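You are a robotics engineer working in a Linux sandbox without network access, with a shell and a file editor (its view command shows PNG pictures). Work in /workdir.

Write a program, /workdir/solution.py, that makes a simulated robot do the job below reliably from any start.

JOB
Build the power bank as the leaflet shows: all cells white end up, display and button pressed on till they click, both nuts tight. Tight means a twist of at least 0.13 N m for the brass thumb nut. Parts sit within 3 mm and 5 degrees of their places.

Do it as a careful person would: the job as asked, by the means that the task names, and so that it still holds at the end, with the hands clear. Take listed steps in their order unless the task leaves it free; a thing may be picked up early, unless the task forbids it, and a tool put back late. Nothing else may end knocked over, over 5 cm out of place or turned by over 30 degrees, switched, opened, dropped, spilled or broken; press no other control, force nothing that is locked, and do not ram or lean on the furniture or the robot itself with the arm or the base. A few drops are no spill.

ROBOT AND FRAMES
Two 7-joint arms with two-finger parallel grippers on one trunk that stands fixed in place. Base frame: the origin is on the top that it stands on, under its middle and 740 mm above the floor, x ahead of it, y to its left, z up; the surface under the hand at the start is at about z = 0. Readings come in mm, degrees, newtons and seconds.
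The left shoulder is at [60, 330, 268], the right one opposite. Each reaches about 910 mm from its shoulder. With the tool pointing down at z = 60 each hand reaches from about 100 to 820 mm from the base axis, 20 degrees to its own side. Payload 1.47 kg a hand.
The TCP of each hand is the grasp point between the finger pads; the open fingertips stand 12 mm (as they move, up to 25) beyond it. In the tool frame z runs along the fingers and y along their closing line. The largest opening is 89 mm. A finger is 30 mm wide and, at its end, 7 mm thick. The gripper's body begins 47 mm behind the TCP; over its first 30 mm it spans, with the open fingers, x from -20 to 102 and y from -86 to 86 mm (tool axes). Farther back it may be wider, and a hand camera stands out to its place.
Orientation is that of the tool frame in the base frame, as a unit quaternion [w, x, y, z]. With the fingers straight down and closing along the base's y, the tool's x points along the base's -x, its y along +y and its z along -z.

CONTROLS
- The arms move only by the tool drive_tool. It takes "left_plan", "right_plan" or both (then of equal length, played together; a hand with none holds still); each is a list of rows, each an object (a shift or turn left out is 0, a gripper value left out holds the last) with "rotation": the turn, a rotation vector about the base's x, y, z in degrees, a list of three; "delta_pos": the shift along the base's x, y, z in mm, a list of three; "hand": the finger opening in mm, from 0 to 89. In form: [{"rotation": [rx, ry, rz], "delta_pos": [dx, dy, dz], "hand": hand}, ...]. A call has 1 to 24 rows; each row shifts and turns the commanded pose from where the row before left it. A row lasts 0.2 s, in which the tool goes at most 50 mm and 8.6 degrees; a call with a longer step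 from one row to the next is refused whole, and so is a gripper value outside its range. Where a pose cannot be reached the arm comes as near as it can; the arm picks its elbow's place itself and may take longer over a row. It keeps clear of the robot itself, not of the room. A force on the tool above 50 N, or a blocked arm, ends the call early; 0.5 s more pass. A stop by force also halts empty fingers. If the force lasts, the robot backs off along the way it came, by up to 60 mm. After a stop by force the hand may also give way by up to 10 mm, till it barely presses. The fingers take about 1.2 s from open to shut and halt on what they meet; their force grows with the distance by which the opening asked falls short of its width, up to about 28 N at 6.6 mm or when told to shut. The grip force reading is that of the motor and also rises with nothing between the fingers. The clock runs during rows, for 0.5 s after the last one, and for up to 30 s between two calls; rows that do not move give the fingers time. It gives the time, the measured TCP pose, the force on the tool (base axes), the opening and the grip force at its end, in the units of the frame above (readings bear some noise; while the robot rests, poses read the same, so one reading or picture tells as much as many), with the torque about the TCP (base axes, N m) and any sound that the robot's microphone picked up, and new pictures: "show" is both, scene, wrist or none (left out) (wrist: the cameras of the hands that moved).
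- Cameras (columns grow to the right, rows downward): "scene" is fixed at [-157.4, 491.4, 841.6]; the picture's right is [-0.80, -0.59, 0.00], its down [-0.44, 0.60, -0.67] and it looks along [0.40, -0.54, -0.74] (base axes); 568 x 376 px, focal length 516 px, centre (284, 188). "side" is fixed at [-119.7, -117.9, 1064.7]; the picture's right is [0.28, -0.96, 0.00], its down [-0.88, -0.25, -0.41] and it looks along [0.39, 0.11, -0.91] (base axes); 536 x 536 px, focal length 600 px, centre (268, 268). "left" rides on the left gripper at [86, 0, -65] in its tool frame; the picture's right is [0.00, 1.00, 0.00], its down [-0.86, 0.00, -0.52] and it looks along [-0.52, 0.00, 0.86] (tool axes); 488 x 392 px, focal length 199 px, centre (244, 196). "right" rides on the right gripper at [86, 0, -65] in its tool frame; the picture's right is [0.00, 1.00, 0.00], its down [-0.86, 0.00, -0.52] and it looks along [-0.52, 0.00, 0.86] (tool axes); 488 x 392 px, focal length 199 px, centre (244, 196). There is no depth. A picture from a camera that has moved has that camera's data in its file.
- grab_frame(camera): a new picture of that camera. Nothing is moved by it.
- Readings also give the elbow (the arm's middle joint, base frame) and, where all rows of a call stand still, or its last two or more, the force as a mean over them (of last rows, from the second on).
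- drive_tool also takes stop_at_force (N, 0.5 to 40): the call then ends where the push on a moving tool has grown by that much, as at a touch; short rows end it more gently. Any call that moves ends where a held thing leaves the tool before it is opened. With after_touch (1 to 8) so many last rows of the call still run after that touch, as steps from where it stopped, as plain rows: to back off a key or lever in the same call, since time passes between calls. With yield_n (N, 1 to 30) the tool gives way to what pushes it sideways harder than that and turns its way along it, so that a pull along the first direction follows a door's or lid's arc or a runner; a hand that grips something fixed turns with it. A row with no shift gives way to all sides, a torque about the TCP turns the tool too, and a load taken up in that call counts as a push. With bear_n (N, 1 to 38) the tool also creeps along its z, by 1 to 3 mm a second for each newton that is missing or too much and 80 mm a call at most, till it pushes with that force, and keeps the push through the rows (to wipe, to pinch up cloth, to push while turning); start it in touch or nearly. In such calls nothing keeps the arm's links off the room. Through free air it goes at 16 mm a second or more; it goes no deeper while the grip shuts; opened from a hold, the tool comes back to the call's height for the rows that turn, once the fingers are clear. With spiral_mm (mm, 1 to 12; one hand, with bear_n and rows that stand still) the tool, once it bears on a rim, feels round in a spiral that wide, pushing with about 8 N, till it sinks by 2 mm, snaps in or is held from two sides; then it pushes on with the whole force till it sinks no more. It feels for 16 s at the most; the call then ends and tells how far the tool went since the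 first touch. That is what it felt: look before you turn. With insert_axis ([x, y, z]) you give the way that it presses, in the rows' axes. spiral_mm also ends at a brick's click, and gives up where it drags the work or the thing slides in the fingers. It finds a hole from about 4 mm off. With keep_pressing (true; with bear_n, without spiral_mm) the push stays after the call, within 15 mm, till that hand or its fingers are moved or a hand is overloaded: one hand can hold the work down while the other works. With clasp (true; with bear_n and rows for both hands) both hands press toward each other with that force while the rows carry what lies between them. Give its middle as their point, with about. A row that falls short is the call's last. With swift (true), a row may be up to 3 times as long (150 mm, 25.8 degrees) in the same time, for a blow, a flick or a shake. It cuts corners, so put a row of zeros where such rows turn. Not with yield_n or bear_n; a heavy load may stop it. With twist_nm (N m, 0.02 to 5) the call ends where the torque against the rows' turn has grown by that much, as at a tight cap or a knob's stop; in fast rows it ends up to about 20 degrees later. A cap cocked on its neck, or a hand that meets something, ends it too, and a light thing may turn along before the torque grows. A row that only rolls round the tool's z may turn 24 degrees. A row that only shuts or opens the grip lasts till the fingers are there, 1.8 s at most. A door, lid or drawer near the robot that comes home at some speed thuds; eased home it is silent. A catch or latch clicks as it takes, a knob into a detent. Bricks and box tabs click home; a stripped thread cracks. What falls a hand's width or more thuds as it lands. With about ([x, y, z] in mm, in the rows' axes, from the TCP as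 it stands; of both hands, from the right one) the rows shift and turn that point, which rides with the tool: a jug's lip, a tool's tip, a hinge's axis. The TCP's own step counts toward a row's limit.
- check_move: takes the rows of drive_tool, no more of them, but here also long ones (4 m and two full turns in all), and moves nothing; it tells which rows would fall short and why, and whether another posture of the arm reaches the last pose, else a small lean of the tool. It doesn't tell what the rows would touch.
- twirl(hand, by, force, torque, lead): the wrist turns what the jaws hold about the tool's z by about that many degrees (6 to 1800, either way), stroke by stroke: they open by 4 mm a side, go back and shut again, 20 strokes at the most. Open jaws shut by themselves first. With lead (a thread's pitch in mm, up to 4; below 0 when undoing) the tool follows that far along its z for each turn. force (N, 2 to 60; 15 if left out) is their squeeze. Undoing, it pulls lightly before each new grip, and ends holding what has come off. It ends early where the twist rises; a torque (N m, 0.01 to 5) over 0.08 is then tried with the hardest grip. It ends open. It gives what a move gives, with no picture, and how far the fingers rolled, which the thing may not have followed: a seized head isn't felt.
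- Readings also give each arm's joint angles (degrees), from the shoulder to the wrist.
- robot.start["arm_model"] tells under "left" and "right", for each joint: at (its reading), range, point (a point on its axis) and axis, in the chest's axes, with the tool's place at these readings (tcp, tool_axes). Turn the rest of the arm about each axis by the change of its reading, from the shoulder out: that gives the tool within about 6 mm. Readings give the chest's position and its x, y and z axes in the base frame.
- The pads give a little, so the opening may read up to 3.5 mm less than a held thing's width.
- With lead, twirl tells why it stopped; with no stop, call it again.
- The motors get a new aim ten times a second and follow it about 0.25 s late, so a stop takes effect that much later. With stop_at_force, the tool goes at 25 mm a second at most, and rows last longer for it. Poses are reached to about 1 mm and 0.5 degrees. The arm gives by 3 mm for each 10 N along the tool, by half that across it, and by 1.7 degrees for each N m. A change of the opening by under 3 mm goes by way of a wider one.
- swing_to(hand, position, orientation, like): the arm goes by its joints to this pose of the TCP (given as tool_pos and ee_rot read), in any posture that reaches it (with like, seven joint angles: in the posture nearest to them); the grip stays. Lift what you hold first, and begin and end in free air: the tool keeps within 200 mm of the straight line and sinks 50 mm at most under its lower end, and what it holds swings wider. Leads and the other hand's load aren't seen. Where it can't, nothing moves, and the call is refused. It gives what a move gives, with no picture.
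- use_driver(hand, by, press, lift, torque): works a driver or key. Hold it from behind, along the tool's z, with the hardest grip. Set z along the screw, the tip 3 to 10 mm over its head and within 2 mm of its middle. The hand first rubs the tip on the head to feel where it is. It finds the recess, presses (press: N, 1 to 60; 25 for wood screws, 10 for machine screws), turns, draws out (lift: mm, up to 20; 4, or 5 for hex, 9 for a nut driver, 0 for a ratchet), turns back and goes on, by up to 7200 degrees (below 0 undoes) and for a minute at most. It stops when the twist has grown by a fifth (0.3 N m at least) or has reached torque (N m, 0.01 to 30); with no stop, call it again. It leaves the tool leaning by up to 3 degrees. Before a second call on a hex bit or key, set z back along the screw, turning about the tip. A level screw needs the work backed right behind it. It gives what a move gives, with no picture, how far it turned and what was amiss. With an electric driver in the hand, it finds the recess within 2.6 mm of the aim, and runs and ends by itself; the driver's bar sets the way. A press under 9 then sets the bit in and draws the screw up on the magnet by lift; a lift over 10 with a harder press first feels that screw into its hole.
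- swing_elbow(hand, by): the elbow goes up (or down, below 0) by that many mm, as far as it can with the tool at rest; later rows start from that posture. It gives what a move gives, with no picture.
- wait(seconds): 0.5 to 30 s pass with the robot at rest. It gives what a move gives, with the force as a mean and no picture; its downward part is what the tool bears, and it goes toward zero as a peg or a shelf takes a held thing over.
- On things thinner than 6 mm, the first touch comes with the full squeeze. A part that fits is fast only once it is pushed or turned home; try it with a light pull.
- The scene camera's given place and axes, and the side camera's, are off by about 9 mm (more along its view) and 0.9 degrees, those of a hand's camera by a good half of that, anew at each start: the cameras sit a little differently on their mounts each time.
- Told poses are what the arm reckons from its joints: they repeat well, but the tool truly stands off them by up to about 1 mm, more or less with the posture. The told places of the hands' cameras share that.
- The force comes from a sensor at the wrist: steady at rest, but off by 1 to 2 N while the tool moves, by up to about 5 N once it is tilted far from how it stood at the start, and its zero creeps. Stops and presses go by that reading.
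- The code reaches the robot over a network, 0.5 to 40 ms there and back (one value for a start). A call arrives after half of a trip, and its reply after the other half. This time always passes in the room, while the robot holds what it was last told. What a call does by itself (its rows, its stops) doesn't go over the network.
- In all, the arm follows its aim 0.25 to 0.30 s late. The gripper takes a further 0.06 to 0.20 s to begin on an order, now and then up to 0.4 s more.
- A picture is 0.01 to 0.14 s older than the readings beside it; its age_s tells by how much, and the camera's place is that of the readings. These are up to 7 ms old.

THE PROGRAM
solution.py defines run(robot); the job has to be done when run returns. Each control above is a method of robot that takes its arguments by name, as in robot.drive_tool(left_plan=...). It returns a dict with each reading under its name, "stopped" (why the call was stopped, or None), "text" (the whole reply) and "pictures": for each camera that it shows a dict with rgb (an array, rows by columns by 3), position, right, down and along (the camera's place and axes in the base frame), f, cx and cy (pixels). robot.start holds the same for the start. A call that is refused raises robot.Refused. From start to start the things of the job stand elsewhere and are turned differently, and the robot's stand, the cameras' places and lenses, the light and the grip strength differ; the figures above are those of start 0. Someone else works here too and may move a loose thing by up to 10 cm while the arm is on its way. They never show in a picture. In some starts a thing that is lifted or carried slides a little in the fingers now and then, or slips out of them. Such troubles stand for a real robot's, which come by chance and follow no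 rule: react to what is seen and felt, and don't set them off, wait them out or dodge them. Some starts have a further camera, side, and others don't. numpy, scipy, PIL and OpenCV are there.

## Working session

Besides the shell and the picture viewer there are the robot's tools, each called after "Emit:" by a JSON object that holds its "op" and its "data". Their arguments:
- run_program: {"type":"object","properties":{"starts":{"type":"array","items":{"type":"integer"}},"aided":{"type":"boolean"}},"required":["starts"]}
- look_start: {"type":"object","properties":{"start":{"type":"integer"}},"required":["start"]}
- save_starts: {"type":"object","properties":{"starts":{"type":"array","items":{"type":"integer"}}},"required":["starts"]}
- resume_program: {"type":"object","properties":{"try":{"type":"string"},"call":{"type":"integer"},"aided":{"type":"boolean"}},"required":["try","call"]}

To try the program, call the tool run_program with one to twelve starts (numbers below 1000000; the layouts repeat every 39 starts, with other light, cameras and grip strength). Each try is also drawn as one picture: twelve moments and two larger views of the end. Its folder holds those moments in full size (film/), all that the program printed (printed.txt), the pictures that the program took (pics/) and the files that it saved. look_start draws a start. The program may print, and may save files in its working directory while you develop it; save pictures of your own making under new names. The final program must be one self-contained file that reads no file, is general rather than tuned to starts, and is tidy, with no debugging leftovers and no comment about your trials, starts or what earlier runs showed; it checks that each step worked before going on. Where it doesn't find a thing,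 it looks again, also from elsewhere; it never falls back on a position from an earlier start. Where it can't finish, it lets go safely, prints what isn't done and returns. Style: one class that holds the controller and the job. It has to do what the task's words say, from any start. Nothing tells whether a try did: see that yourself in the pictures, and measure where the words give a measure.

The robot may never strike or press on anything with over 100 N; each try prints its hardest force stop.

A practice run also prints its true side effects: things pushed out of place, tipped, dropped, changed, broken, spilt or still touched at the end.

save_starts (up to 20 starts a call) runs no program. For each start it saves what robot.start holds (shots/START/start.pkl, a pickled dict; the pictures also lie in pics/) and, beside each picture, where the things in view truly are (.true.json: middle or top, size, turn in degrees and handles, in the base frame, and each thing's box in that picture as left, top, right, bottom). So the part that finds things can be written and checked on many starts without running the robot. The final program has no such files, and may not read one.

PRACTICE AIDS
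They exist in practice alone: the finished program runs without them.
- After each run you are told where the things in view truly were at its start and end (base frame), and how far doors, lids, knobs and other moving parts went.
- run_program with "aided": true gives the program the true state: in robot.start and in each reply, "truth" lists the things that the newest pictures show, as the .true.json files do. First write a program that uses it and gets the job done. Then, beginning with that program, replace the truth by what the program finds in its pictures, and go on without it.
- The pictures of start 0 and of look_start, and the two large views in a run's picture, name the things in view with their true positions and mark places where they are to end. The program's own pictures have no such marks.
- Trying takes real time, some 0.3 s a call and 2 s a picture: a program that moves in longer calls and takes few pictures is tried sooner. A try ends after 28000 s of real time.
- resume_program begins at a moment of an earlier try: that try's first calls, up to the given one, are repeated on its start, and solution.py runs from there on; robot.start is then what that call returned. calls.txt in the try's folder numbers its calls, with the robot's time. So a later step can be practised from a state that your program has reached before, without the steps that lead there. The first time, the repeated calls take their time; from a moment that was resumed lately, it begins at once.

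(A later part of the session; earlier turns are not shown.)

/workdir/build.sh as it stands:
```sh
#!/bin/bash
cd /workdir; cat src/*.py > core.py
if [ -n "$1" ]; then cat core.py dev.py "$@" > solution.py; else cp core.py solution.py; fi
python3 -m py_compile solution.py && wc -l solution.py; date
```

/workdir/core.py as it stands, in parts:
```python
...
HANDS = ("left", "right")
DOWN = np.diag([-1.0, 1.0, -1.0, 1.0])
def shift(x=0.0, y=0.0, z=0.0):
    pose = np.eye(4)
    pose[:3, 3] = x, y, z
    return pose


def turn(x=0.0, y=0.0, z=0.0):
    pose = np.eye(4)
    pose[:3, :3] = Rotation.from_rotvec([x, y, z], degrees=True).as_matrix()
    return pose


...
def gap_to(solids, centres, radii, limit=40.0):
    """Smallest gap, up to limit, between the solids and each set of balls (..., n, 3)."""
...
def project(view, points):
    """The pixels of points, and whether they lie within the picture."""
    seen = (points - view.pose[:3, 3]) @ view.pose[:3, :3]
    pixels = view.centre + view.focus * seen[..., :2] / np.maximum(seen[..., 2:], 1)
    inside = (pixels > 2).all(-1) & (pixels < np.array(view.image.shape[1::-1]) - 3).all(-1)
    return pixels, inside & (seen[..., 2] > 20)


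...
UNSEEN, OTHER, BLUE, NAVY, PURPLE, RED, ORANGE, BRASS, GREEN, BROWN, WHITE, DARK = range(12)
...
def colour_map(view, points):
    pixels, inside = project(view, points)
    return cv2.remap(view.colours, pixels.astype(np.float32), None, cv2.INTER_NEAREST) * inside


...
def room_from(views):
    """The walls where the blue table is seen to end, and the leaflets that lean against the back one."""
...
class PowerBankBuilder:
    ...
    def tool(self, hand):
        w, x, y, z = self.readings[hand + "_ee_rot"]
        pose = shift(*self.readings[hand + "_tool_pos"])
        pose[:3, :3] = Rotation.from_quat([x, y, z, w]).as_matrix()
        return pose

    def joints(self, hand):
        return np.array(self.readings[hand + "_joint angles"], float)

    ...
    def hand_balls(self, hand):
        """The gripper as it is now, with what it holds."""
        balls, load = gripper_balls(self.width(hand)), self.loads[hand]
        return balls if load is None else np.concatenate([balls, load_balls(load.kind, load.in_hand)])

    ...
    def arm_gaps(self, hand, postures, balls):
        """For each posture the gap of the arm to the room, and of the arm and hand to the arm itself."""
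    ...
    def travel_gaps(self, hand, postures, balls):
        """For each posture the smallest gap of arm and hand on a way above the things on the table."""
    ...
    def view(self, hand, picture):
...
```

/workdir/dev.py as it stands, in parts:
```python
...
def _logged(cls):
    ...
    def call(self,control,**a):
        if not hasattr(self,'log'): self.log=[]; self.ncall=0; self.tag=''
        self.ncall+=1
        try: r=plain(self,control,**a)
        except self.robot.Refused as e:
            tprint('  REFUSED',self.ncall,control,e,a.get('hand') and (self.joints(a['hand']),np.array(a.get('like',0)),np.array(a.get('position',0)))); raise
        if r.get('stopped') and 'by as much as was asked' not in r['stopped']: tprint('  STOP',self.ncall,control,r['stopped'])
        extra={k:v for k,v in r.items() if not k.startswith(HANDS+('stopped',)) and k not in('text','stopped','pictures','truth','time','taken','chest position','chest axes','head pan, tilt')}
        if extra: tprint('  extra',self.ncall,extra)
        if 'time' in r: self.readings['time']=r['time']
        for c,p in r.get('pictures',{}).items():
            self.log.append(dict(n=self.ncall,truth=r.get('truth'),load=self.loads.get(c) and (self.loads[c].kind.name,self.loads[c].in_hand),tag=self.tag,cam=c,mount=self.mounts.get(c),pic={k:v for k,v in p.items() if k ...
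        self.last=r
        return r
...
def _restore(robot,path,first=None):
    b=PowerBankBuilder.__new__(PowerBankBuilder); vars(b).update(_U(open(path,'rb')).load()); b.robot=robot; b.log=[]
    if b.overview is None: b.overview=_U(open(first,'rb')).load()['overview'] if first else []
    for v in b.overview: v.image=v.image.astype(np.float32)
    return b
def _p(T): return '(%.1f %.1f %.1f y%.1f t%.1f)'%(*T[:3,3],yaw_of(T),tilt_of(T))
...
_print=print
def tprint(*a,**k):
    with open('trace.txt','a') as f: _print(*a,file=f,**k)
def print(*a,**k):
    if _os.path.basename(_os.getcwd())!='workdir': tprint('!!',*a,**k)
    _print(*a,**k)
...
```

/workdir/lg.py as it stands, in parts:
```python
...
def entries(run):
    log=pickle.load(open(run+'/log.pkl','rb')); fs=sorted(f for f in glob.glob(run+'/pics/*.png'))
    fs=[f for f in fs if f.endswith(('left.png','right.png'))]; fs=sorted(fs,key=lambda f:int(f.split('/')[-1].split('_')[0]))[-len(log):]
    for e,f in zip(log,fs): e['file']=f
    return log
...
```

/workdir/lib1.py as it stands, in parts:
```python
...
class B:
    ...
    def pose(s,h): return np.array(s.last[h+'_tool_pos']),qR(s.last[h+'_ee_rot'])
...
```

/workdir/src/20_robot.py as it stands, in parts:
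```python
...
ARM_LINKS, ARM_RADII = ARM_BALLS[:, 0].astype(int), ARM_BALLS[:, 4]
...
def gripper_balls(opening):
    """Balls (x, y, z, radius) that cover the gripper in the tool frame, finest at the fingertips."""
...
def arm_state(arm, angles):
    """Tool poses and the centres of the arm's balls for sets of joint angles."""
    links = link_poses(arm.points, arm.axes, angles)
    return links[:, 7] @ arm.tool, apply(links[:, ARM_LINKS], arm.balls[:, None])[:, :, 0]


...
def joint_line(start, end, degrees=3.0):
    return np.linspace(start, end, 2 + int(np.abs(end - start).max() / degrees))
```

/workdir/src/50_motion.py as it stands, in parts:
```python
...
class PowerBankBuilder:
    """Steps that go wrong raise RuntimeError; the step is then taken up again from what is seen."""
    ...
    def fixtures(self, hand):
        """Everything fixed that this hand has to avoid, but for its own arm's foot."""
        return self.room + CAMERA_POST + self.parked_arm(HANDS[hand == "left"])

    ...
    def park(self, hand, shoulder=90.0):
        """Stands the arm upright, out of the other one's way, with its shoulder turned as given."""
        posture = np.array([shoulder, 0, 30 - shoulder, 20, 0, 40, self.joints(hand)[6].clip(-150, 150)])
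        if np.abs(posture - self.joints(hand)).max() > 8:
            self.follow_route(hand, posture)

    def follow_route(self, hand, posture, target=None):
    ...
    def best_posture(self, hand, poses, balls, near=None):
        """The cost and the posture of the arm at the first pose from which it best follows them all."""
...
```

```bash
cd /workdir; for s in 0 1 2 3 4 7 8 9 10 11 12 14; do echo "== $s: $(tail -1 runs/034_start$s/trace.txt)"; grep -E "STOP|REFUSED|SLID|heard|survey |search" runs/034_start$s/trace.txt | grep -v -E "snap|twist at|torque grew" | cut -c1-190 | uniq | head -8; done
```

```text
== 0: end 390 588.4 cpu 72
  survey 10 []
== checkpoint survey call 36 t 50.1
== 1: end 537 781.6 cpu 84
  survey 11 []
== checkpoint survey call 43 t 71.5
== 2: end 858 1526.5 cpu 110
  survey 14 []
== checkpoint survey call 76 t 149.2
  REFUSED 134 swing_to it found no way there; nothing moved (array([  1.7, -32.2, -15. , 103.7,  68.3, -55.6, -73. ]), array([  48.22,  -18.79,  -28.35,  137.45,  112.11,   -0.05, -119.3 ]),
  REFUSED 136 swing_to it found no way there; nothing moved (array([ 53.5, -36.5, -27.8,  94. ,  67.8, -47.3, -72.5]), array([ 42.17, -38.32, -13.79, 109.98,  52.26,  45.04, -56.  ]), array(
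  REFUSED 137 swing_to it found no way there; nothing moved (array([ 53.5, -36.5, -27.8,  94. ,  67.8, -47.3, -72.5]), array([ 43.1 , -26.76, -22.35, 122.83,  32.33,  28.73, -53.85]), array(
  REFUSED 138 swing_to it found no way there; nothing moved (array([ 53.5, -36.5, -27.8,  94. ,  67.8, -47.3, -72.5]), array([ 56.71, -30.35, -15.2 , 125.49,  41.25,  39.09, -22.23]), array(
  REFUSED 429 swing_to it found no way there; nothing moved (array([  52.4,  -22.3,  -19.5,  135. ,  112.9,  -39.2, -135. ]), array([  47.42,  -24.27,  -12.78,  140.04,   49.43,   -0.95, -14
  REFUSED 430 swing_to it found no way there; nothing moved (array([  52.4,  -22.3,  -19.5,  135. ,  112.9,  -39.2, -135. ]), array([  46.24,   -9.06,    5.19,  109.84,   85.14,    4.79, -13
== 3: end 740 1063.1 cpu 97
  survey 11 []
== checkpoint survey call 42 t 66.5
  SLID 0.48 0.61
  search cell [ 278.83 -129.92  598.83  190.08]
  REFUSED 288 swing_to it found no way there; nothing moved (array([ 60.3,  -0.7, -28.7,  21.1,  -1.6,  39.5, 146.8]), array([ 60.17,  -3.48,   0.02, 109.56,   0.87,  28.81, 132.59]), array(
  search button [ 102.43 -240.48  422.43   79.52]
  search button [ 102.91 -240.48  422.91   79.52]
  search button [ 102.43 -240.47  422.43   79.53]
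== 4: end 89 177.7 cpu 53
  survey 11 []
== checkpoint survey call 43 t 69.5
== 7: end 119 217.9 cpu 62
  survey 13 []
== checkpoint survey call 76 t 149.0
  REFUSED 96 swing_to it found no way there; nothing moved (array([ 49.5, -32.1, -49.6, 150.1, 149.9, -55.8, -44.5]), array([ 56.86, -15.29, -44.41, 112.03,  48.43,   9.5 , -81.02]), array([
  REFUSED 97 swing_to it found no way there; nothing moved (array([ 49.5, -32.1, -49.6, 150.1, 149.9, -55.8, -44.5]), array([  87.34,  -37.32,  -64.73,  108.75,   30.89,    6.17, -107.78]), 
== 8: end 892 1637.6 cpu 101
  survey 11 []
== checkpoint survey call 44 t 76.5
  REFUSED 45 swing_to it found no way there; nothing moved (array([  0.4,   1.1,   5. , 116.2,  -0.2,  62.6,   1.2]), array([34.12, -4.91, -6.96, 43.8 ,  3.26, 48.31,  1.2 ]), array([ 437.92
  SLID 0.45 0.58
  SLID 0.42 0.56
  SLID 0.46 0.56
== 9: end 428 658.0 cpu 85
  survey 11 ['cell']
  survey 21 []
== checkpoint survey call 91 t 173.0
  REFUSED 155 swing_to it found no way there; nothing moved (array([ 109.4,   35.2, -147.3,  155.6, -158.1,  -57.2, -145. ]), array([  55.76,    5.44,  -50.73,   94.46, -119.07,  -51.53,  -6
  REFUSED 156 swing_to it found no way there; nothing moved (array([ 109.4,   35.2, -147.3,  155.6, -158.1,  -57.2, -145. ]), array([  93.22,   52.6 , -111.87,  101.26,  -60.17,   30.96, -12
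  REFUSED 158 swing_to it found no way there; nothing moved (array([ 113.1,   61.1, -157.6,  148.8, -108.5,  -75.2,  -74.3]), array([ 96.63, -13.94, -87.46, 145.06, -49.05, -87.  , -87.32]),
  REFUSED 160 swing_to it found no way there; nothing moved (array([ 124.2,   28.5, -116.2,  133.2,  -99.3,  -15.9,  -51.9]), array([ 95.36, -16.16, -73.49, 103.69, -78.17, -17.31, -68.69]),
== 10: end 903 1631.2 cpu 134
  survey 10 ['display']
  survey 19 ['display']
  survey 29 ['display']
== checkpoint survey call 126 t 236.2
  STOP 142 drive_tool stopped in row 1 (left hand): the force on the tool passed its limit at 50 N (the readings are from after the stop); the commanded pose is now the measured one
  SLID 0.42 0.56
  search display [ -60. -494.  692.  440.]
== 11: end 848 1260.8 cpu 152
  survey 12 ['cell', 'display']
  STOP 92 swing_to stopped (right hand): the arm was blocked (forearm on something outside); the commanded pose is now the measured one
  survey 22 ['cell']
  survey 32 ['cell']
== checkpoint survey call 144 t 278.8
  REFUSED 411 swing_to it found no way there; nothing moved (array([ 83.3,  -0.3, -51.8,  20.3,  -1.8,  39.9, -57.8]), array([ 68.6 , -15.92, -45.09,  97.95,   8.5 ,  54.62, 141.85]), array(
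  REFUSED 412 swing_to it found no way there; nothing moved (array([ 83.3,  -0.3, -51.8,  20.3,  -1.8,  39.9, -57.8]), array([ 84.97,  -9.59, -42.31, 113.38,   0.4 ,  18.52, 132.03]), array(
  REFUSED 413 swing_to it found no way there; nothing moved (array([ 83.3,  -0.3, -51.8,  20.3,  -1.8,  39.9, -57.8]), array([ 70.14, -11.87, -17.54,  21.3 ,   2.19,  68.45, -11.78]), array(
== 12: end 526 820.8 cpu 92
  survey 11 []
== checkpoint survey call 67 t 143.9
  search cell holder [ 239.87 -303.73  559.87   16.27]
  REFUSED 126 swing_to it found no way there; nothing moved (array([  8. , -20.3,  18.3, 136.7,   7.2,  62.9, 101.6]), array([ 82.11,  -6.36,   9.  ,  72.01,   5.1 ,  80.9 , 101.6 ]), array(
  REFUSED 487 swing_to it found no way there; nothing moved (array([ 72.4, -17.1, -34.6, 117.1,   7. ,  34.7, -31. ]), array([ 88.35,  -3.3 ,   0.11, 132.39,   0.01,  50.92, -15.73]), array(
== 14: end 108 219.0 cpu 54
  survey 11 ['cell']
  survey 20 []
```

```bash
cd /workdir && cat > off.py <<'E'
import glob,sys,os
os.chdir('/workdir')
exec(open('/workdir/core.py').read()); exec(open('/workdir/dev.py').read())
import lg
def st(run,k=-1):
    fs=sorted(glob.glob('runs/%s/state_*.pkl'%run))
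    f=fs[k] if abs(k)<25 else 'runs/%s/state_%04d.pkl'%(run,k)
    return _restore(None,f,fs[0])
def show(b):
    for h in HANDS: print(' ',h,b.joints(h),_p(b.tool(h)),b.loads[h] and b.loads[h].kind.name,'gap',b.travel_gaps(h,b.joints(h)[None],b.hand_balls(h)),b.arm_gaps(h,b.joints(h)[None],b.hand_balls(h)))
E
cat > t8.py <<'E'
from off import *
for r in ('034_start0','034_start1','034_start4'):
    print(r); b=st(r); show(b)
E
python3 t8.py; for s in 0 1 4 14; do tail -22 runs/034_start$s/calls.txt | cut -d' ' -f4 | tr '\n' ' '; echo; done; grep -v found runs/034_start14/trace.txt | cut -c1-200 | tail -32
```

```text
034_start0
  left [ 74.7  -0.9 -41.6  21.1  -3.5  39.6  62.4] (295.8 193.0 1098.3 y74.8 t60.1) None gap [-19.28] [28.]
  right [  85.6   12.1    7.1  106.4   -1.7   61.6 -116.8] (40.6 196.4 202.6 y-149.9 t0.0) cell gap [9.29] [10.19]
034_start1
  left [ 75.9  19.5   4.2 104.3  -1.7  56.2   5.5] (158.6 -212.0 153.4 y-75.3 t0.0) spacer gap [10.38] [27.46]
  right [  63.     0.   -32.9   19.9   -0.2   40.1 -116.2] (295.9 -193.5 1098.3 y106.1 t60.1) None gap [-8.19] [28.]
034_start4
  left [ 63.7  -7.3   3.9 138.3   0.7  49.   64.6] (211.9 -39.9 151.9 y-2.5 t0.2) None gap [15.03] [28.]
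  right [   5.8   -0.1   24.2   20.1   -0.1   40.2 -107.8] (296.3 -193.3 1098.0 y110.8 t60.3) None gap [28.] [28.]
grab_frame swing_to swing_to drive_tool swing_to swing_to wait grab_frame drive_tool drive_tool wait grab_frame drive_tool drive_tool drive_tool drive_tool drive_tool drive_tool drive_tool wait wait wait 
drive_tool wait grab_frame swing_to drive_tool swing_to wait grab_frame drive_tool drive_tool wait grab_frame drive_tool drive_tool drive_tool drive_tool drive_tool drive_tool drive_tool wait wait wait 
grab_frame drive_tool drive_tool wait grab_frame drive_tool drive_tool drive_tool drive_tool drive_tool drive_tool drive_tool wait grab_frame swing_to drive_tool wait swing_to wait swing_to wait swing_to 
swing_to wait grab_frame swing_to swing_to swing_to drive_tool swing_to swing_to wait grab_frame drive_tool drive_tool wait grab_frame drive_tool drive_tool drive_tool drive_tool drive_tool drive_tool drive_tool 
  base 9.52
  spots [(array([320., -60.]), 90), (array([460.,  40.]), 165), (array([ 330., -110.]), 105), (array([190.,  30.]), 135)] 3.61
  refit base (174.2 -208.1 0.3 y93.4 t0.0) [-0.12 -0.04 0.23|0.00 0.00 0.09] 0.51/364
  refit base (174.4 -208.2 0.3 y93.5 t0.0) [-0.10 -0.16 0.02|0.00 0.00 0.05] 0.56/758
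  grip -0.52 52.1 [-0.5  1.7  3. ]
Traceback (most recent call last):
  File "solution.py", line 1629, in run
    try: b.build()
         ~~~~~~~^^
  File "solution.py", line 1538, in build
    self.set_up_base()
    ~~~~~~~~~~~~~~~~^^
  File "solution.py", line 1531, in set_up_base
    self.put_down(plan.hand, plan.goals)
    ~~~~~~~~~~~~~^^^^^^^^^^^^^^^^^^^^^^^
  File "solution.py", line 1372, in put_down
    goal, _ = self.carry(hand, spots or self.handy_spots(load.kind))
              ~~~~~~~~~~^^^^^^^^^^^^^^^^^^^^^^^^^^^^^^^^^^^^^^^^^^^^
  File "solution.py", line 1361, in carry
    self.travel(hand, self.best_posture(hand, [over, tool], balls, posture)[1], over)
    ~~~~~~~~~~~^^^^^^^^^^^^^^^^^^^^^^^^^^^^^^^^^^^^^^^^^^^^^^^^^^^^^^^^^^^^^^^^^^^^^^
  File "solution.py", line 994, in travel
    self.park(HANDS[hand == "left"])
    ~~~~~~~~~^^^^^^^^^^^^^^^^^^^^^^^
  File "solution.py", line 977, in park
    self.follow_route(hand, posture)
    ~~~~~~~~~~~~~~~~~^^^^^^^^^^^^^^^
  File "solution.py", line 990, in follow_route
    raise RuntimeError("no clear way for the %s arm" % hand)
RuntimeError: no clear way for the right arm

end 108 219.0 cpu 54
```

```bash
cd /workdir && grep -v found runs/034_start10/trace.txt | grep -v extra | sed -n '/^--- contact/,/^--- cell holder/p' | cut -c1-150; sed -n 126,146p runs/034_start10/calls.txt | cut -d' ' -f4 | tr '\n' ' '; cat > t8.py <<'E'
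from off import *
for r,lo,hi in (('034_start10',120,150),('034_start11',80,100)):
  for e in lg.entries('runs/'+r):
    if lo<e['n']<hi:
        R=e['readings']; print(e['n'],e['cam'],R[e['cam']+'_tool_pos'],R['left_joint angles'],R['right_joint angles'],e['file'][-14:])
E
python3 t8.py; sed -n 84,96p runs/034_start11/calls.txt | tr '\n' ';'
```

```text
--- contact plate 126 236.2 cpu 70
  plan left 4.85 54
  refit plate (198.4 -142.3 7.2 y113.4 t0.0) [0.62 -0.58 -1.38|-0.52 -0.08 -0.21] 0.80/269
  refit plate (198.7 -143.1 8.4 y113.4 t0.2) [-0.81 0.00 1.21|0.08 -0.18 0.05] 0.80/560
  STOP 142 drive_tool stopped in row 1 (left hand): the force on the tool passed its limit at 50 N (the readings are from after the stop); the command
  grip -1.53 44.7 [-0.2 -0.3  0.8]
  load [0.12 -0.02 0.15|-0.02 0.32 -0.30] now [0.68 -0.01 -23.52|-0.18 0.23 0.03] 0.81/267
  assembly base (307.2 -72.7 0.2 y115.2 t0.0) [-0.31 -0.60 0.17|-0.00 -0.00 0.06] 0.65/324
  load [-0.01 0.00 0.00|0.00 -0.00 0.00] now [0.67 -0.01 -23.51|-0.18 0.23 0.03] 0.83/267
  assembly base (307.2 -72.7 0.3 y115.2 t0.0) [-0.04 -0.04 0.17|-0.00 -0.00 -0.00] 0.61/470
  assembly base (307.3 -72.7 0.5 y115.2 t0.0) [0.00 -0.02 0.11|-0.00 -0.00 -0.00] 0.61/470
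  lower 103.5 103.13 [-0.2 -0.4  0. ]
  lower 13.0 14.53 [-0.3 -0.9  0.1]
  assembly base (307.7 -73.3 0.5 y115.4 t0.0) [-0.70 -0.18 0.13|-0.00 -0.00 0.16] 0.62/586
  seated plate (307.6 -72.9 2.2 y115.3 t0.1) [0.37 -0.05 -1.32|0.03 -0.14 -0.08] 0.81/246
== checkpoint contact plate call 166 t 317.3
--- cell holder 166 317.3 cpu 72
grab_frame swing_to swing_to drive_tool swing_to swing_to wait grab_frame drive_tool drive_tool wait grab_frame drive_tool drive_tool drive_tool drive_tool drive_tool drive_tool drive_tool swing_to swing_to 122 right [222.4, -262.6, 224.7] [81.8, -1.3, -47.1, 21.6, -5.6, 39.5, -35.5] [-7.9, -72.1, 20.4, 162.2, 19.4, 88.8, 70.0] /145_right.png
126 right [482.0, -348.3, 224.5] [81.6, -1.1, -47.4, 21.4, -5.2, 39.5, -34.2] [-3.8, -8.7, 1.3, 127.0, 0.2, 61.6, 62.1] /149_right.png
133 left [198.7, -144.0, 151.8] [72.0, 9.4, 1.6, 118.7, 0.2, 51.7, 7.2] [37.2, -1.6, -6.4, 22.7, -0.8, 39.1, 62.1] s/157_left.png
137 left [198.3, -142.5, 55.4] [71.5, 19.5, 2.3, 123.1, -1.6, 37.6, 8.2] [37.2, -1.6, -6.4, 22.7, -0.8, 39.1, 62.1] s/162_left.png
84 right [556.6, -382.0, 224.6] [79.0, -0.1, -48.5, 20.2, -0.4, 39.9, -5.5] [-4.8, 6.0, -1.2, 110.3, 0.2, 63.9, -15.9] /103_right.png
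90 right [123.8, -152.3, 225.1] [79.8, -0.6, -47.5, 20.7, -2.6, 39.6, -5.0] [128.4, -36.0, -36.4, 143.2, 158.1, -68.7, 139.1] /110_right.png
97 right [220.2, -376.7, 225.4] [76.9, 0.8, -50.0, 19.1, 3.4, 40.3, -5.6] [-46.1, -74.2, 19.4, 162.7, 18.6, 90.6, 7.8] /118_right.png
84 162.2 s grab_frame;85 163.1 s swing_to;86 167.0 s swing_to;87 168.6 s swing_to;88 170.5 s swing_to;89 171.6 s wait;90 171.6 s grab_frame;91 172.6 s swing_to;92 175.4 s swing_to;93 176.3 s swing_to;94 178.7 s swing_to;95 181.3 s swing_to;96 182.3 s wait;
```

```bash
cd /workdir && cat tools.py; cat > t8.py <<'E'
from off import *
ims=[]
def crop(f,c,half,scale):
    im=cv2.imread(f); im=cv2.warpAffine(im,np.array([[scale,0,scale*(half-c[0])],[0,scale,scale*(half-c[1])]],float),(int(2*half*scale),)*2,flags=cv2.INTER_CUBIC)
    return (255*(im/255.)**0.6).astype(np.uint8)
es=lg.entries('runs/034_start10')
for e in es:
    v=None
    if e['n']==137 or e['n']>137:
        v=lg.view(globals(),e); px,ok=project(v,np.array([[198.7,-143,3.]]))
        d=np.linalg.norm(v.pose[:3,3]-(198.7,-143,3))
        if ok[0] and d<260 and colour_map(v,np.array([[[198.7,-143,3.]]]))[0,0]!=UNSEEN: ims.append(crop(e['file'],px[0],60*v.focus/d,400/(120*v.focus/d))[:398,:398]); print(e['n'],d)
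cv2.imwrite('v/a.png',np.hstack(ims[:4]))
E
python3 t8.py
```

```text
import cv2, numpy as np, glob, json, pickle, sys
def montage(ims, cols, out, scale=1.0, labels=None):
    ims=[cv2.imread(i) if isinstance(i,str) else i for i in ims]
    ims=[cv2.resize(i,None,fx=scale,fy=scale,interpolation=cv2.INTER_CUBIC if scale>1 else cv2.INTER_AREA) if scale!=1 else i.copy() for i in ims]
    h=max(i.shape[0] for i in ims); w=max(i.shape[1] for i in ims)
    rows=(len(ims)+cols-1)//cols
    M=np.zeros((rows*h,cols*w,3),np.uint8)
    for k,i in enumerate(ims):
        if labels: cv2.putText(i,str(labels[k]),(4,16),0,0.55,(0,255,255),2)
        M[k//cols*h:k//cols*h+i.shape[0],k%cols*w:k%cols*w+i.shape[1]]=i
    cv2.imwrite(out,M)
def crop(f,box,s):
    i=cv2.imread(f) if isinstance(f,str) else f
    return cv2.resize(i[box[1]:box[3],box[0]:box[2]],None,fx=s,fy=s,interpolation=cv2.INTER_CUBIC)
137 142.0224799067969
154 248.8054270019331
166 255.48923632188448
263 259.1427782782902
299 241.2306038416257
370 245.6310334660391
404 183.67702808209637
412 212.3861477615252
438 187.83202832459318
448 215.89671958444083
474 179.4083920735432
485 207.8491255797175
490 258.5359165338836
494 189.33625761864295
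511 252.7466737324092
519 256.79345655016704
530 201.1253642707406
561 219.1515957004499
582 256.12604319289994
591 258.93986691471684
654 256.5950172193075
745 254.50076814887083
814 256.3322249760975
```

View /workdir/v/a.png

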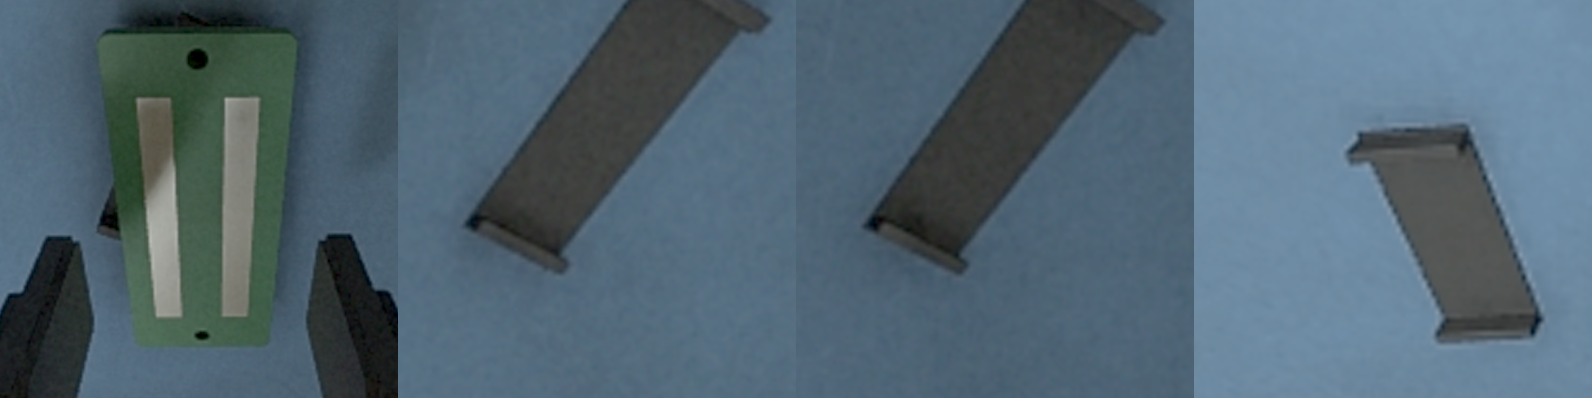

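```bash
cd /workdir && python3 - <<'E'
s=open('dev.py').read()
s=s.replace("        try: r=plain(self,control,**a)\n","        j0=self.joints(a['hand']) if control=='swing_to' else None\n        try: r=plain(self,control,**a)\n")
s=s.replace("        if r.get('stopped') and","""        if control=='swing_to':
            with open('swings.txt','a') as f: _print(self.ncall,a['hand'],*np.r_[j0,a['like'],self.joints(a['hand'])].round(1),r['time']-self.readings.get('time',0),file=f)
        if r.get('stopped') and""")
s=s.replace("""            tprint('  REFUSED',self.ncall,control,e,a.get('hand') and (self.joints(a['hand']),np.array(a.get('like',0)),np.array(a.get('position',0)))); raise""",
"""            tprint('  REFUSED',self.ncall,control,e)
            if control=='swing_to':
                with open('swings.txt','a') as f: _print(self.ncall,a['hand'],*np.r_[j0,a['like'],np.full(7,np.nan)].round(1),0,file=f)
            raise""")
open('dev.py','w').write(s)
E
cat > exp_sw.py <<'E'
def run(robot):
    b=PowerBankBuilder(robot)
    b.overview=[b.view(h,robot.start['pictures'][h]) for h in HANDS]; b.room=room_from(b.overview)
    rng=np.random.default_rng(1); balls=gripper_balls(89)
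    parks=[(90,-25,0,30,0,40),(90,-20,0,20,0,60),(110,-15,0,15,0,40),(90,-30,0,45,0,90),(150,15,0,10,0,40),(90,-12,0,5,0,0),(170,20,0,40,0,60),(90,-35,0,25,0,0)]
    b.park('left'); h='right'; arm=b.arms[h]; n=0
    while n<40:
        r=rng.uniform(150,330) if n%2 else rng.uniform(280,680); a=rng.uniform(-1.1,1.6)
        T=shift(*(arm.foot+(r*np.cos(a),r*np.sin(a),rng.uniform(170,225))))@turn(z=rng.uniform(0,360))@DOWN
        c,p=b.best_posture(h,[T],balls)
        if c>12 or b.travel_gaps(h,p,balls)[0]<15: continue
        n+=1
        try: b.follow_route(h,p,T); tprint('ok',n,round(r),round(c,1))
        except RuntimeError as e: tprint('fail',n,round(r),round(c,1),e)
        if n%5==0:
            try: b.follow_route(h,np.r_[parks[n//5-1],b.joints(h)[6].clip(-150,150)]); tprint('park',parks[n//5-1],b.joints(h))
            except RuntimeError as e: tprint('parkfail',parks[n//5-1],e)
E
./build.sh exp_sw.py
```

```text
1648 solution.py
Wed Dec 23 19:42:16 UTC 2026
```

Emit:
{"op": "run_program", "data": {"starts": [0]}}

```text
start 0: the program ran to its end; ended at 231 s after 87 calls; force stops 0; side effects: none; picture: runs/035_start0/film.png
truly, at the start (base frame, mm): power bank base middle [273.0, 28.0, 54.0], turned 173.0 degrees; green contact plate middle [207.0, -165.0, 11.0], turned -82.0 degrees; black cell holder middle [221.0, -356.0, 12.0], turned -139.0 degrees; purple cell middle [341.0, 260.0, 33.0], turned -32.0 degrees; purple cell middle [255.0, 217.0, 33.0], turned -43.0 degrees; purple cell middle [255.0, 167.0, 33.0], turned 4.0 degrees; purple cell middle [404.0, -197.0, 33.0], turned -111.0 degrees; purple cell middle [41.0, 196.0, 33.0], turned 104.0 degrees; purple cell middle [205.0, 217.0, 33.0], turned 145.0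 degrees; purple cell middle [205.0, 167.0, 33.0], turned -168.0 degrees; purple cell middle [145.0, -190.0, 33.0], turned 46.0 degrees; orange cell cap middle [310.0, -176.0, 7.0], turned 161.0 degrees; white spacer middle [112.0, 61.0, 5.0], turned -139.0 degrees; white spacer middle [95.0, -59.0, 5.0], turned 71.0 degrees; blue control board middle [312.0, 174.0, 12.0], turned -94.0 degrees; silver case middle [429.0, 14.0, 40.0], turned -78.0 degrees
truly, at the end (base frame, mm): power bank base middle [273.0, 28.0, 54.0], turned 173.0 degrees; green contact plate middle [207.0, -165.0, 11.0], turned -82.0 degrees; black cell holder middle [221.0, -356.0, 12.0], turned -139.0 degrees; purple cell middle [341.0, 260.0, 33.0], turned -32.0 degrees; purple cell middle [255.0, 217.0, 33.0], turned -43.0 degrees; purple cell middle [255.0, 167.0, 33.0], turned 4.0 degrees; purple cell middle [404.0, -197.0, 33.0], turned -111.0 degrees; purple cell middle [41.0, 196.0, 33.0], turned 104.0 degrees; purple cell middle [205.0, 217.0, 33.0], turned 145.0 degrees; purple cell middle [205.0, 167.0, 33.0], turned -168.0 degrees; purple cell middle [145.0, -190.0, 33.0], turned 46.0 degrees; orange cell cap middle [310.0, -176.0, 7.0], turned 161.0 degrees; white spacer middle [112.0, 61.0, 5.0], turned -139.0 degrees; white spacer middle [95.0, -59.0, 5.0], turned 71.0 degrees; blue control board middle [312.0, 174.0, 12.0], turned -94.0 degrees; silver case middle [429.0, 14.0, 40.0], turned -78.0 degrees
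```

```bash
cd /workdir; grep -v "^ok" runs/035_start0/trace.txt | cut -c1-150; python3 - <<'E'
import numpy as np
np.set_printoptions(suppress=True,precision=0,linewidth=200)
for l in open('runs/035_start0/swings.txt'):
    w=l.split(); x=np.array(w[2:23],float).reshape(3,7); d=np.abs(x[2]-x[1]).max()
    if not d<6: print(w[0],x[0],'like',x[1],'diff',x[2]-x[1])
    else: print('.',end='')
E
```

```text
parkfail (90, -25, 0, 30, 0, 40) no clear way for the right arm
  REFUSED 16 swing_to it found no way there; nothing moved
fail 10 184 10.9 no clear way for the right arm
parkfail (90, -20, 0, 20, 0, 60) no clear way for the right arm
parkfail (110, -15, 0, 15, 0, 40) no clear way for the right arm
parkfail (90, -30, 0, 45, 0, 90) no clear way for the right arm
  STOP 43 swing_to stopped (right hand): the arm was blocked (forearm on something outside); the commanded pose is now the measured one
  extra 43 {'the right forearm leant on something, up to 37 N': '', 'hardest press of base, trunk or arm so far': '32 N', 'stops so far': 1}
fail 21 311 4.7 stopped (right hand): the arm was blocked (forearm on something outside); the commanded pose is now the measured one
  extra 44 {'the right forearm leant on something, up to 20 N': '', 'hardest press of base, trunk or arm so far': '32 N', 'stops so far': 1}
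  extra 45 {'hardest press of base, trunk or arm so far': '32 N', 'stops so far': 1}
  extra 46 {'hardest press of base, trunk or arm so far': '32 N', 'stops so far': 1}
  extra 47 {'hardest press of base, trunk or arm so far': '32 N', 'stops so far': 1}
  extra 48 {'hardest press of base, trunk or arm so far': '32 N', 'stops so far': 1}
  extra 49 {'hardest press of base, trunk or arm so far': '32 N', 'stops so far': 1}
  extra 50 {'hardest press of base, trunk or arm so far': '32 N', 'stops so far': 1}
  extra 51 {'hardest press of base, trunk or arm so far': '32 N', 'stops so far': 1}
  extra 52 {'hardest press of base, trunk or arm so far': '32 N', 'stops so far': 1}
  extra 53 {'hardest press of base, trunk or arm so far': '32 N', 'stops so far': 1}
  extra 54 {'hardest press of base, trunk or arm so far': '32 N', 'stops so far': 1}
  extra 55 {'hardest press of base, trunk or arm so far': '32 N', 'stops so far': 1}
  extra 56 {'hardest press of base, trunk or arm so far': '32 N', 'stops so far': 1}
park (150, 15, 0, 10, 0, 40) [149.5  15.3   2.3   9.6  -2.   40.   17.9]
  extra 57 {'hardest press of base, trunk or arm so far': '32 N', 'stops so far': 1}
  extra 58 {'hardest press of base, trunk or arm so far': '32 N', 'stops so far': 1}
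  extra 59 {'hardest press of base, trunk or arm so far': '32 N', 'stops so far': 1}
  extra 60 {'hardest press of base, trunk or arm so far': '32 N', 'stops so far': 1}
  extra 61 {'hardest press of base, trunk or arm so far': '32 N', 'stops so far': 1}
  extra 62 {'hardest press of base, trunk or arm so far': '32 N', 'stops so far': 1}
  extra 63 {'hardest press of base, trunk or arm so far': '32 N', 'stops so far': 1}
  extra 64 {'hardest press of base, trunk or arm so far': '32 N', 'stops so far': 1}
parkfail (90, -12, 0, 5, 0, 0) no clear way for the right arm
  extra 65 {'hardest press of base, trunk or arm so far': '32 N', 'stops so far': 1}
  extra 66 {'hardest press of base, trunk or arm so far': '32 N', 'stops so far': 1}
  extra 67 {'hardest press of base, trunk or arm so far': '32 N', 'stops so far': 1}
  extra 68 {'hardest press of base, trunk or arm so far': '32 N', 'stops so far': 1}
  extra 69 {'hardest press of base, trunk or arm so far': '32 N', 'stops so far': 1}
  extra 70 {'hardest press of base, trunk or arm so far': '32 N', 'stops so far': 1}
  extra 71 {'hardest press of base, trunk or arm so far': '32 N', 'stops so far': 1}
  extra 72 {'hardest press of base, trunk or arm so far': '32 N', 'stops so far': 1}
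  extra 73 {'hardest press of base, trunk or arm so far': '32 N', 'stops so far': 1}
  extra 74 {'hardest press of base, trunk or arm so far': '32 N', 'stops so far': 1}
  extra 75 {'hardest press of base, trunk or arm so far': '32 N', 'stops so far': 1}
  extra 76 {'hardest press of base, trunk or arm so far': '32 N', 'stops so far': 1}
  extra 77 {'hardest press of base, trunk or arm so far': '32 N', 'stops so far': 1}
  extra 78 {'hardest press of base, trunk or arm so far': '32 N', 'stops so far': 1}
  extra 79 {'hardest press of base, trunk or arm so far': '32 N', 'stops so far': 1}
park (170, 20, 0, 40, 0, 60) [ 167.4   20.     4.5   39.9   -2.7   60.2 -118.6]
fail 36 171 5.6 no clear way for the right arm
  extra 80 {'hardest press of base, trunk or arm so far': '32 N', 'stops so far': 1}
  extra 81 {'hardest press of base, trunk or arm so far': '32 N', 'stops so far': 1}
  extra 82 {'hardest press of base, trunk or arm so far': '32 N', 'stops so far': 1}
  extra 83 {'hardest press of base, trunk or arm so far': '32 N', 'stops so far': 1}
  extra 84 {'hardest press of base, trunk or arm so far': '32 N', 'stops so far': 1}
  extra 85 {'hardest press of base, trunk or arm so far': '32 N', 'stops so far': 1}
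  extra 86 {'hardest press of base, trunk or arm so far': '32 N', 'stops so far': 1}
  extra 87 {'hardest press of base, trunk or arm so far': '32 N', 'stops so far': 1}
parkfail (90, -35, 0, 25, 0, 0) no clear way for the right arm
............13 [  26.    8.   28.   65. -102.   49.   63.] like [  18.   -4.   40.   68. -131.  -18.   82.] diff [  6.  -1.  -8.   4.  12.   1. -12.]
.15 [ -16.  -22.   58.  132. -158.  -61.   59.] like [-15. -59.  52. 120. -59. -67.  66.] diff [ 30.  25.  -4.   5.  -6.  26. -23.]
16 [ 15. -34.  48. 125. -65. -41.  43.] like [-21. -30.  51. 150.  14. -16.  75.] diff [nan nan nan nan nan nan nan]
.18 [ -8. -46.  17. 123.   7. -50.  83.] like [ -3. -28.  46. 141. -44. -16. 114.] diff [ 0.  0.  1.  1.  6. -0. -6.]
.....24 [ -1.  -6.  63.  78. -42.  80. -51.] like [ 32.  26.  28.  55. -36. -44. -72.] diff [ 36.   4. -76.  -6.  20.  -7.  31.]
..................43 [ -12.  -36.   44.  120. -108.  -36.  -24.] like [-15. -58.  22. 141. -92.  21. -53.] diff [ 32.   8. -12.  -1. -11.  19.  -2.]
...47 [   2.  -26.   17.  129. -148.   -3.   95.] like [ 68. -10.   0. 137.   0.  53. -16.] diff [-6. -0.  6.  0.  1.  0. -1.]
.....53 [ 84.  -5.   3. 126.   0.  59.  18.] like [ 95.   2. -24. 124.  10.  52.  18.] diff [-20.  -0.  20.   0.  -1.  -0.   0.]
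.55 [61.  2. -4. 53. -6. 44. 18.] like [ 76.  -8. -12.  17.  -1.  43.  18.] diff [-11.   0.   1.  -1.  11.   1.  -2.]
......62 [ -10.  -36.   14.  156.   10.   60. -148.] like [ 55.  -4.  -0. 132.  -0.  53.  74.] diff [-6.  0.  6.  0.  0.  0. -0.]
....67 [  28.   -0.   18.   70. -109.   13.  150.] like [ -12.  -24.   53.  136. -158.  -61.  168.] diff [-9. -7.  4.  1.  7. -3. -9.]
.......75 [  36.  -13.   33.   93. -104.  -40.   17.] like [ 29. -16.  31. 121. -14. -20.  96.] diff [-63. -26.  25. -14. -48. -25.  78.]
.77 [  64.   15.    4.   99.   -1.   66. -120.] like [  75.   -4.    3.   34.   -6.   52. -120.] diff [-15.  -0.  11.   0.   4.  -0.  -1.]
....82 [  90.   -4.   46.    5.   -2.   90. -152.] like [  73.   10.   19.   23.  -10.   75. -144.] diff [-7. -2.  8.  4. -2. -2.  0.]
...86 [ 24. -22.  31. 127.  11. 101.  45.] like [  74.    2.   -0.  122.    0.   56. -114.] diff [-12.   0.  13.  -0.  -1.   0.   0.]
.
```

```bash
cd /workdir && cat > t8.py <<'E'
from off import *
b=st('034_start0',0); h='right'; balls=gripper_balls(89)
for q in ([17,-50,10,140,-103,40,-55],[-12,-36,44,120,-108,-36,-24],[-15,-58,22,141,-92,21,-53]):
    T,c=arm_state(b.arms[h],np.array(q,float)); print(_p(T[0]))
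    print(np.c_[c[0],ARM_LINKS,[gap_to(b.fixtures(h),c[0][k][None],ARM_RADII[k:k+1],300.) for k in range(len(c[0]))]][7:].round().tolist())
print([(_p(s.pose),s.half) for s in b.room])
for q in [(90,-25,0,30,0,40,0),(90,-12,0,5,0,0,0),(150,15,0,10,0,40,0)]:
    T,c=arm_state(b.arms[h],np.array(q,float)); print(_p(T[0]),b.travel_gaps(h,np.array([q],float),balls),b.arm_gaps(h,np.array([q],float),balls))
E
python3 t8.py; sed -n 41,45p runs/035_start0/calls.txt; ls runs/035_start0/film; grep -E "^4[2345] " runs/035_start0/swings.txt
```

```text
41 106.4 s swing_to
42 108.7 s swing_to
43 111.2 s swing_to
44 113.4 s swing_to
45 115.3 s swing_to
00_0s.png
01_18s.png
02_29s.png
03_48s.png
04_68s.png
05_86s.png
06_99s.png
07_122s.png
08_145s.png
09_174s.png
10_199s.png
11_231s.png
42 right 10.6 -21.2 54.3 132.5 -160.4 -61.8 -126.5 -13.0 -36.4 44.0 120.6 -107.0 -36.4 -23.9 -12.5 -35.9 43.6 120.4 -107.7 -36.4 -23.7 2.9000000000000057
43 right -12.5 -35.9 43.6 120.4 -107.7 -36.4 -23.7 -15.2 -58.2 21.5 140.7 -92.2 21.0 -53.0 17.2 -49.7 9.8 140.1 -102.9 39.9 -54.9 2.299999999999997
44 right 17.2 -49.7 9.8 140.1 -102.9 39.9 -54.9 5.0 -12.1 63.2 116.9 -119.1 -34.9 32.9 4.5 -12.4 63.4 117.0 -118.7 -35.2 32.6 2.5
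45 right 4.5 -12.4 63.4 117.0 -118.7 -35.2 32.6 -9.3 -23.8 52.9 138.0 -157.9 -58.8 112.5 -11.7 -25.1 54.2 138.3 -156.5 -59.5 110.5 2.200000000000003Traceback (most recent call last):
  File "/workdir/t8.py", line 4, in <module>
    T,c=arm_state(b.arms[h],np.array(q,float)); print(_p(T[0]))
                                                      ^^
NameError: name '_p' is not defined. Did you mean: 'np'?
```

```bash
cd /workdir && echo "__all__=[k for k in globals() if not k.startswith('__')]" >> off.py; python3 t8.py
```

```text
(440.9 -223.4 603.6 y42.1 t77.2)
[[-132.0, -364.0, 494.0, 3.0, 76.0], [-97.0, -443.0, 506.0, 4.0, -13.0], [-65.0, -419.0, 542.0, 4.0, 17.0], [-32.0, -393.0, 580.0, 4.0, 43.0], [-19.0, -336.0, 574.0, 4.0, 110.0], [12.0, -307.0, 572.0, 4.0, 141.0], [44.0, -293.0, 571.0, 5.0, 157.0], [81.0, -263.0, 604.0, 5.0, 187.0], [122.0, -232.0, 636.0, 5.0, 222.0], [175.0, -209.0, 636.0, 5.0, 238.0], [185.0, -233.0, 565.0, 6.0, 211.0], [197.0, -195.0, 559.0, 6.0, 252.0], [200.0, -160.0, 547.0, 6.0, 270.0], [252.0, -174.0, 559.0, 6.0, 276.0], [285.0, -182.0, 567.0, 7.0, 266.0]]
(298.9 111.4 440.3 y179.1 t64.9)
[[-78.0, -253.0, 521.0, 3.0, 181.0], [-42.0, -324.0, 557.0, 4.0, 106.0], [-14.0, -290.0, 588.0, 4.0, 146.0], [14.0, -253.0, 620.0, 4.0, 183.0], [27.0, -199.0, 600.0, 4.0, 178.0], [57.0, -170.0, 592.0, 4.0, 180.0], [89.0, -155.0, 591.0, 5.0, 195.0], [121.0, -115.0, 615.0, 5.0, 206.0], [157.0, -72.0, 639.0, 5.0, 225.0], [210.0, -47.0, 637.0, 5.0, 267.0], [229.0, -94.0, 581.0, 6.0, 284.0], [196.0, -79.0, 564.0, 6.0, 248.0], [162.0, -75.0, 549.0, 6.0, 205.0], [192.0, -35.0, 525.0, 6.0, 229.0], [210.0, -9.0, 510.0, 7.0, 240.0]]
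(441.3 -259.0 593.5 y38.6 t78.3)
[[-150.0, -239.0, 459.0, 3.0, 172.0], [-154.0, -322.0, 488.0, 4.0, 108.0], [-117.0, -307.0, 525.0, 4.0, 129.0], [-80.0, -289.0, 564.0, 4.0, 147.0], [-43.0, -246.0, 552.0, 4.0, 187.0], [-2.0, -232.0, 550.0, 4.0, 191.0], [33.0, -233.0, 553.0, 5.0, 210.0], [75.0, -222.0, 590.0, 5.0, 228.0], [122.0, -210.0, 626.0, 5.0, 241.0], [180.0, -212.0, 631.0, 5.0, 235.0], [185.0, -238.0, 561.0, 6.0, 206.0], [201.0, -202.0, 554.0, 6.0, 245.0], [209.0, -168.0, 542.0, 6.0, 272.0], [259.0, -187.0, 553.0, 6.0, 263.0], [291.0, -200.0, 560.0, 7.0, 248.0]]
[('(0.0 -592.0 1000.0 y0.0 t0.0)', array([2000.,  100., 1000.])), ('(792.0 0.0 1000.0 y0.0 t0.0)', array([ 100., 2000., 1000.])), ('(649.6 -12.5 82.8 y-3.0 t30.5)', array([100., 220., 155.])), ('(632.8 716.0 82.8 y0.0 t30.5)', array([100., 500., 155.]))]
(59.8 -333.0 1131.9 y-90.0 t45.0) [-73.59] [-73.59]
(59.8 -563.8 1131.7 y-90.0 t7.0) [-105.39] [-95.81]
(-280.2 -133.9 1053.7 y-30.0 t65.0) [28.] [28.]
```

```bash
cd /workdir && cat > t8.py <<'E'
from off import *
b=st('034_start0',0); h='right'; balls=gripper_balls(89); arm=b.arms[h]
b.room=[]
rows=[]
for l in open('runs/035_start0/swings.txt'):
    w=l.split(); x=np.array(w[2:23],float).reshape(3,7); d=np.abs(x[2]-x[1]).max()
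    if w[1]!='right': continue
    def m(a,c):
        line=joint_line(a,c); T,cs=arm_state(arm,line); P=T[:,:3,3]; u=P[-1]-P[0]
        s=np.clip((P-P[0])@u/(u@u),0,1); dev=np.linalg.norm(P-P[0]-s[:,None]*u,axis=1).max()
        dev2=np.linalg.norm(P-np.linspace(P[0],P[-1],len(P)),axis=1).max()
        g=b.arm_gaps(h,line,balls)
        return '%4.0f %4.0f sink %3.0f gap %3.0f/%3.0f maxd %3.0f J6 %3.0f tilt %3.0f'%(dev,dev2,min(P[0,2],P[-1,2])-P[:,2].min(),g.min(),g[-1],np.abs(c-a).max(),c[5],np.degrees(np.arccos(-T[-1,2,2])))
    rows.append((np.nan_to_num(d,nan=999),w[0],m(x[0],x[1]), m(x[0],x[2]) if 20<d else ''))
rows.sort(reverse=True)
for r in rows[:12]: print('%3.0f'%r[0],*r[1:])
print()
for r in rows[12:]:
    if float(r[2].split()[1])>110 or float(r[2].split()[-3])<10: print('%3.0f'%r[0],*r[1:])
E
python3 t8.py
```

```text
999 16  121  122 sink   0 gap  28/ 28 maxd  78 J6 -16 tilt  69 
 78 75   57   72 sink   0 gap  28/ 28 maxd  90 J6 -20 tilt  92   29   43 sink   0 gap  28/ 28 maxd 157 J6 -45 tilt  92
 76 24   93  113 sink   0 gap  28/ 28 maxd 124 J6 -44 tilt 140  200  201 sink   0 gap  28/ 28 maxd 130 J6 -51 tilt 140
 32 43   73   75 sink   0 gap  28/ 28 maxd  57 J6  21 tilt 102   62   64 sink   0 gap  28/ 28 maxd  76 J6  40 tilt 102
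 30 15   69   70 sink   0 gap  28/ 28 maxd 100 J6 -67 tilt  84   86   86 sink   0 gap  28/ 28 maxd  94 J6 -41 tilt  83
 20 53    5    6 sink   0 gap  28/ 28 maxd  27 J6  52 tilt   8 
 15 77  159  161 sink   0 gap  28/ 28 maxd  64 J6  52 tilt  98 
 13 86   20   21 sink   0 gap  28/ 28 maxd 159 J6  56 tilt   0 
 12 13   63   63 sink   0 gap  28/ 28 maxd  67 J6 -18 tilt 102 
 11 55   50   50 sink   0 gap  28/ 28 maxd  36 J6  43 tilt 127 
  9 67  160  161 sink   0 gap  28/ 28 maxd  74 J6 -61 tilt   0 
  8 82   49   50 sink   0 gap  28/ 28 maxd  27 J6  75 tilt  72 

  6 47  100  144 sink   0 gap  28/ 28 maxd 148 J6  53 tilt   0 
  6 18  104  105 sink   0 gap  28/ 28 maxd  51 J6 -16 tilt  68 
  6 72  119  127 sink   0 gap  28/ 28 maxd 104 J6  -0 tilt  97 
  5 68  162  165 sink   0 gap  28/ 28 maxd 115 J6  -3 tilt  69 
  5 76  190  300 sink   0 gap  28/ 28 maxd 294 J6  66 tilt   0 
  4 46   69   72 sink   0 gap  28/ 28 maxd  58 J6  -2 tilt  74 
  4 10  135  136 sink   0 gap  28/ 28 maxd  45 J6  71 tilt  17 
  4 54  119  119 sink   0 gap  28/ 28 maxd  71 J6  44 tilt  81 
  4 25   61   68 sink   0 gap  28/ 28 maxd 134 J6 -38 tilt  71 
  4 71  101  111 sink   0 gap  28/ 28 maxd  83 J6  -8 tilt  78 
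  3 83  156  156 sink   0 gap  28/ 28 maxd  66 J6  66 tilt   0 
  3 26   85   88 sink   0 gap  28/ 28 maxd 190 J6 -58 tilt   0 
  3 39  101  119 sink   0 gap  28/ 28 maxd 123 J6  54 tilt  96 
  3 66  153  156 sink   0 gap  28/ 28 maxd 109 J6  13 tilt 114 
  2 45   40   40 sink   0 gap  28/ 28 maxd  80 J6 -59 tilt   0 
  2 73   97   99 sink   0 gap  28/ 28 maxd  70 J6 -68 tilt   0 
  2 56  111  117 sink   0 gap  28/ 28 maxd  85 J6  40 tilt 115 
  2 74   73   73 sink   0 gap  28/ 28 maxd 102 J6 -39 tilt  84 
  2 41  154  154 sink   0 gap  28/ 28 maxd  92 J6 -62 tilt   0 
  2 14  116  116 sink   0 gap  28/ 28 maxd  60 J6 -61 tilt   0 
  1 17  118  118 sink   0 gap  28/ 28 maxd  71 J6 -49 tilt 150 
  1 27   12   12 sink   0 gap  28/ 28 maxd  40 J6 -20 tilt  37 
  1 29  137  142 sink   0 gap  28/ 28 maxd 142 J6  59 tilt   0 
  1 42   56   60 sink   0 gap  28/ 28 maxd 103 J6 -36 tilt  65 
  1 38  166  168 sink   0 gap  28/ 28 maxd 136 J6  80 tilt   0 
  0 44  152  156 sink   0 gap  28/ 28 maxd  88 J6 -35 tilt  50 
  0 12  114  115 sink   0 gap  28/ 28 maxd 102 J6  49 tilt 108 
  0 34  118  121 sink   0 gap  28/ 28 maxd  84 J6  79 tilt   0 
  0 19  133  145 sink   0 gap  28/ 28 maxd  83 J6  67 tilt   0 
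```

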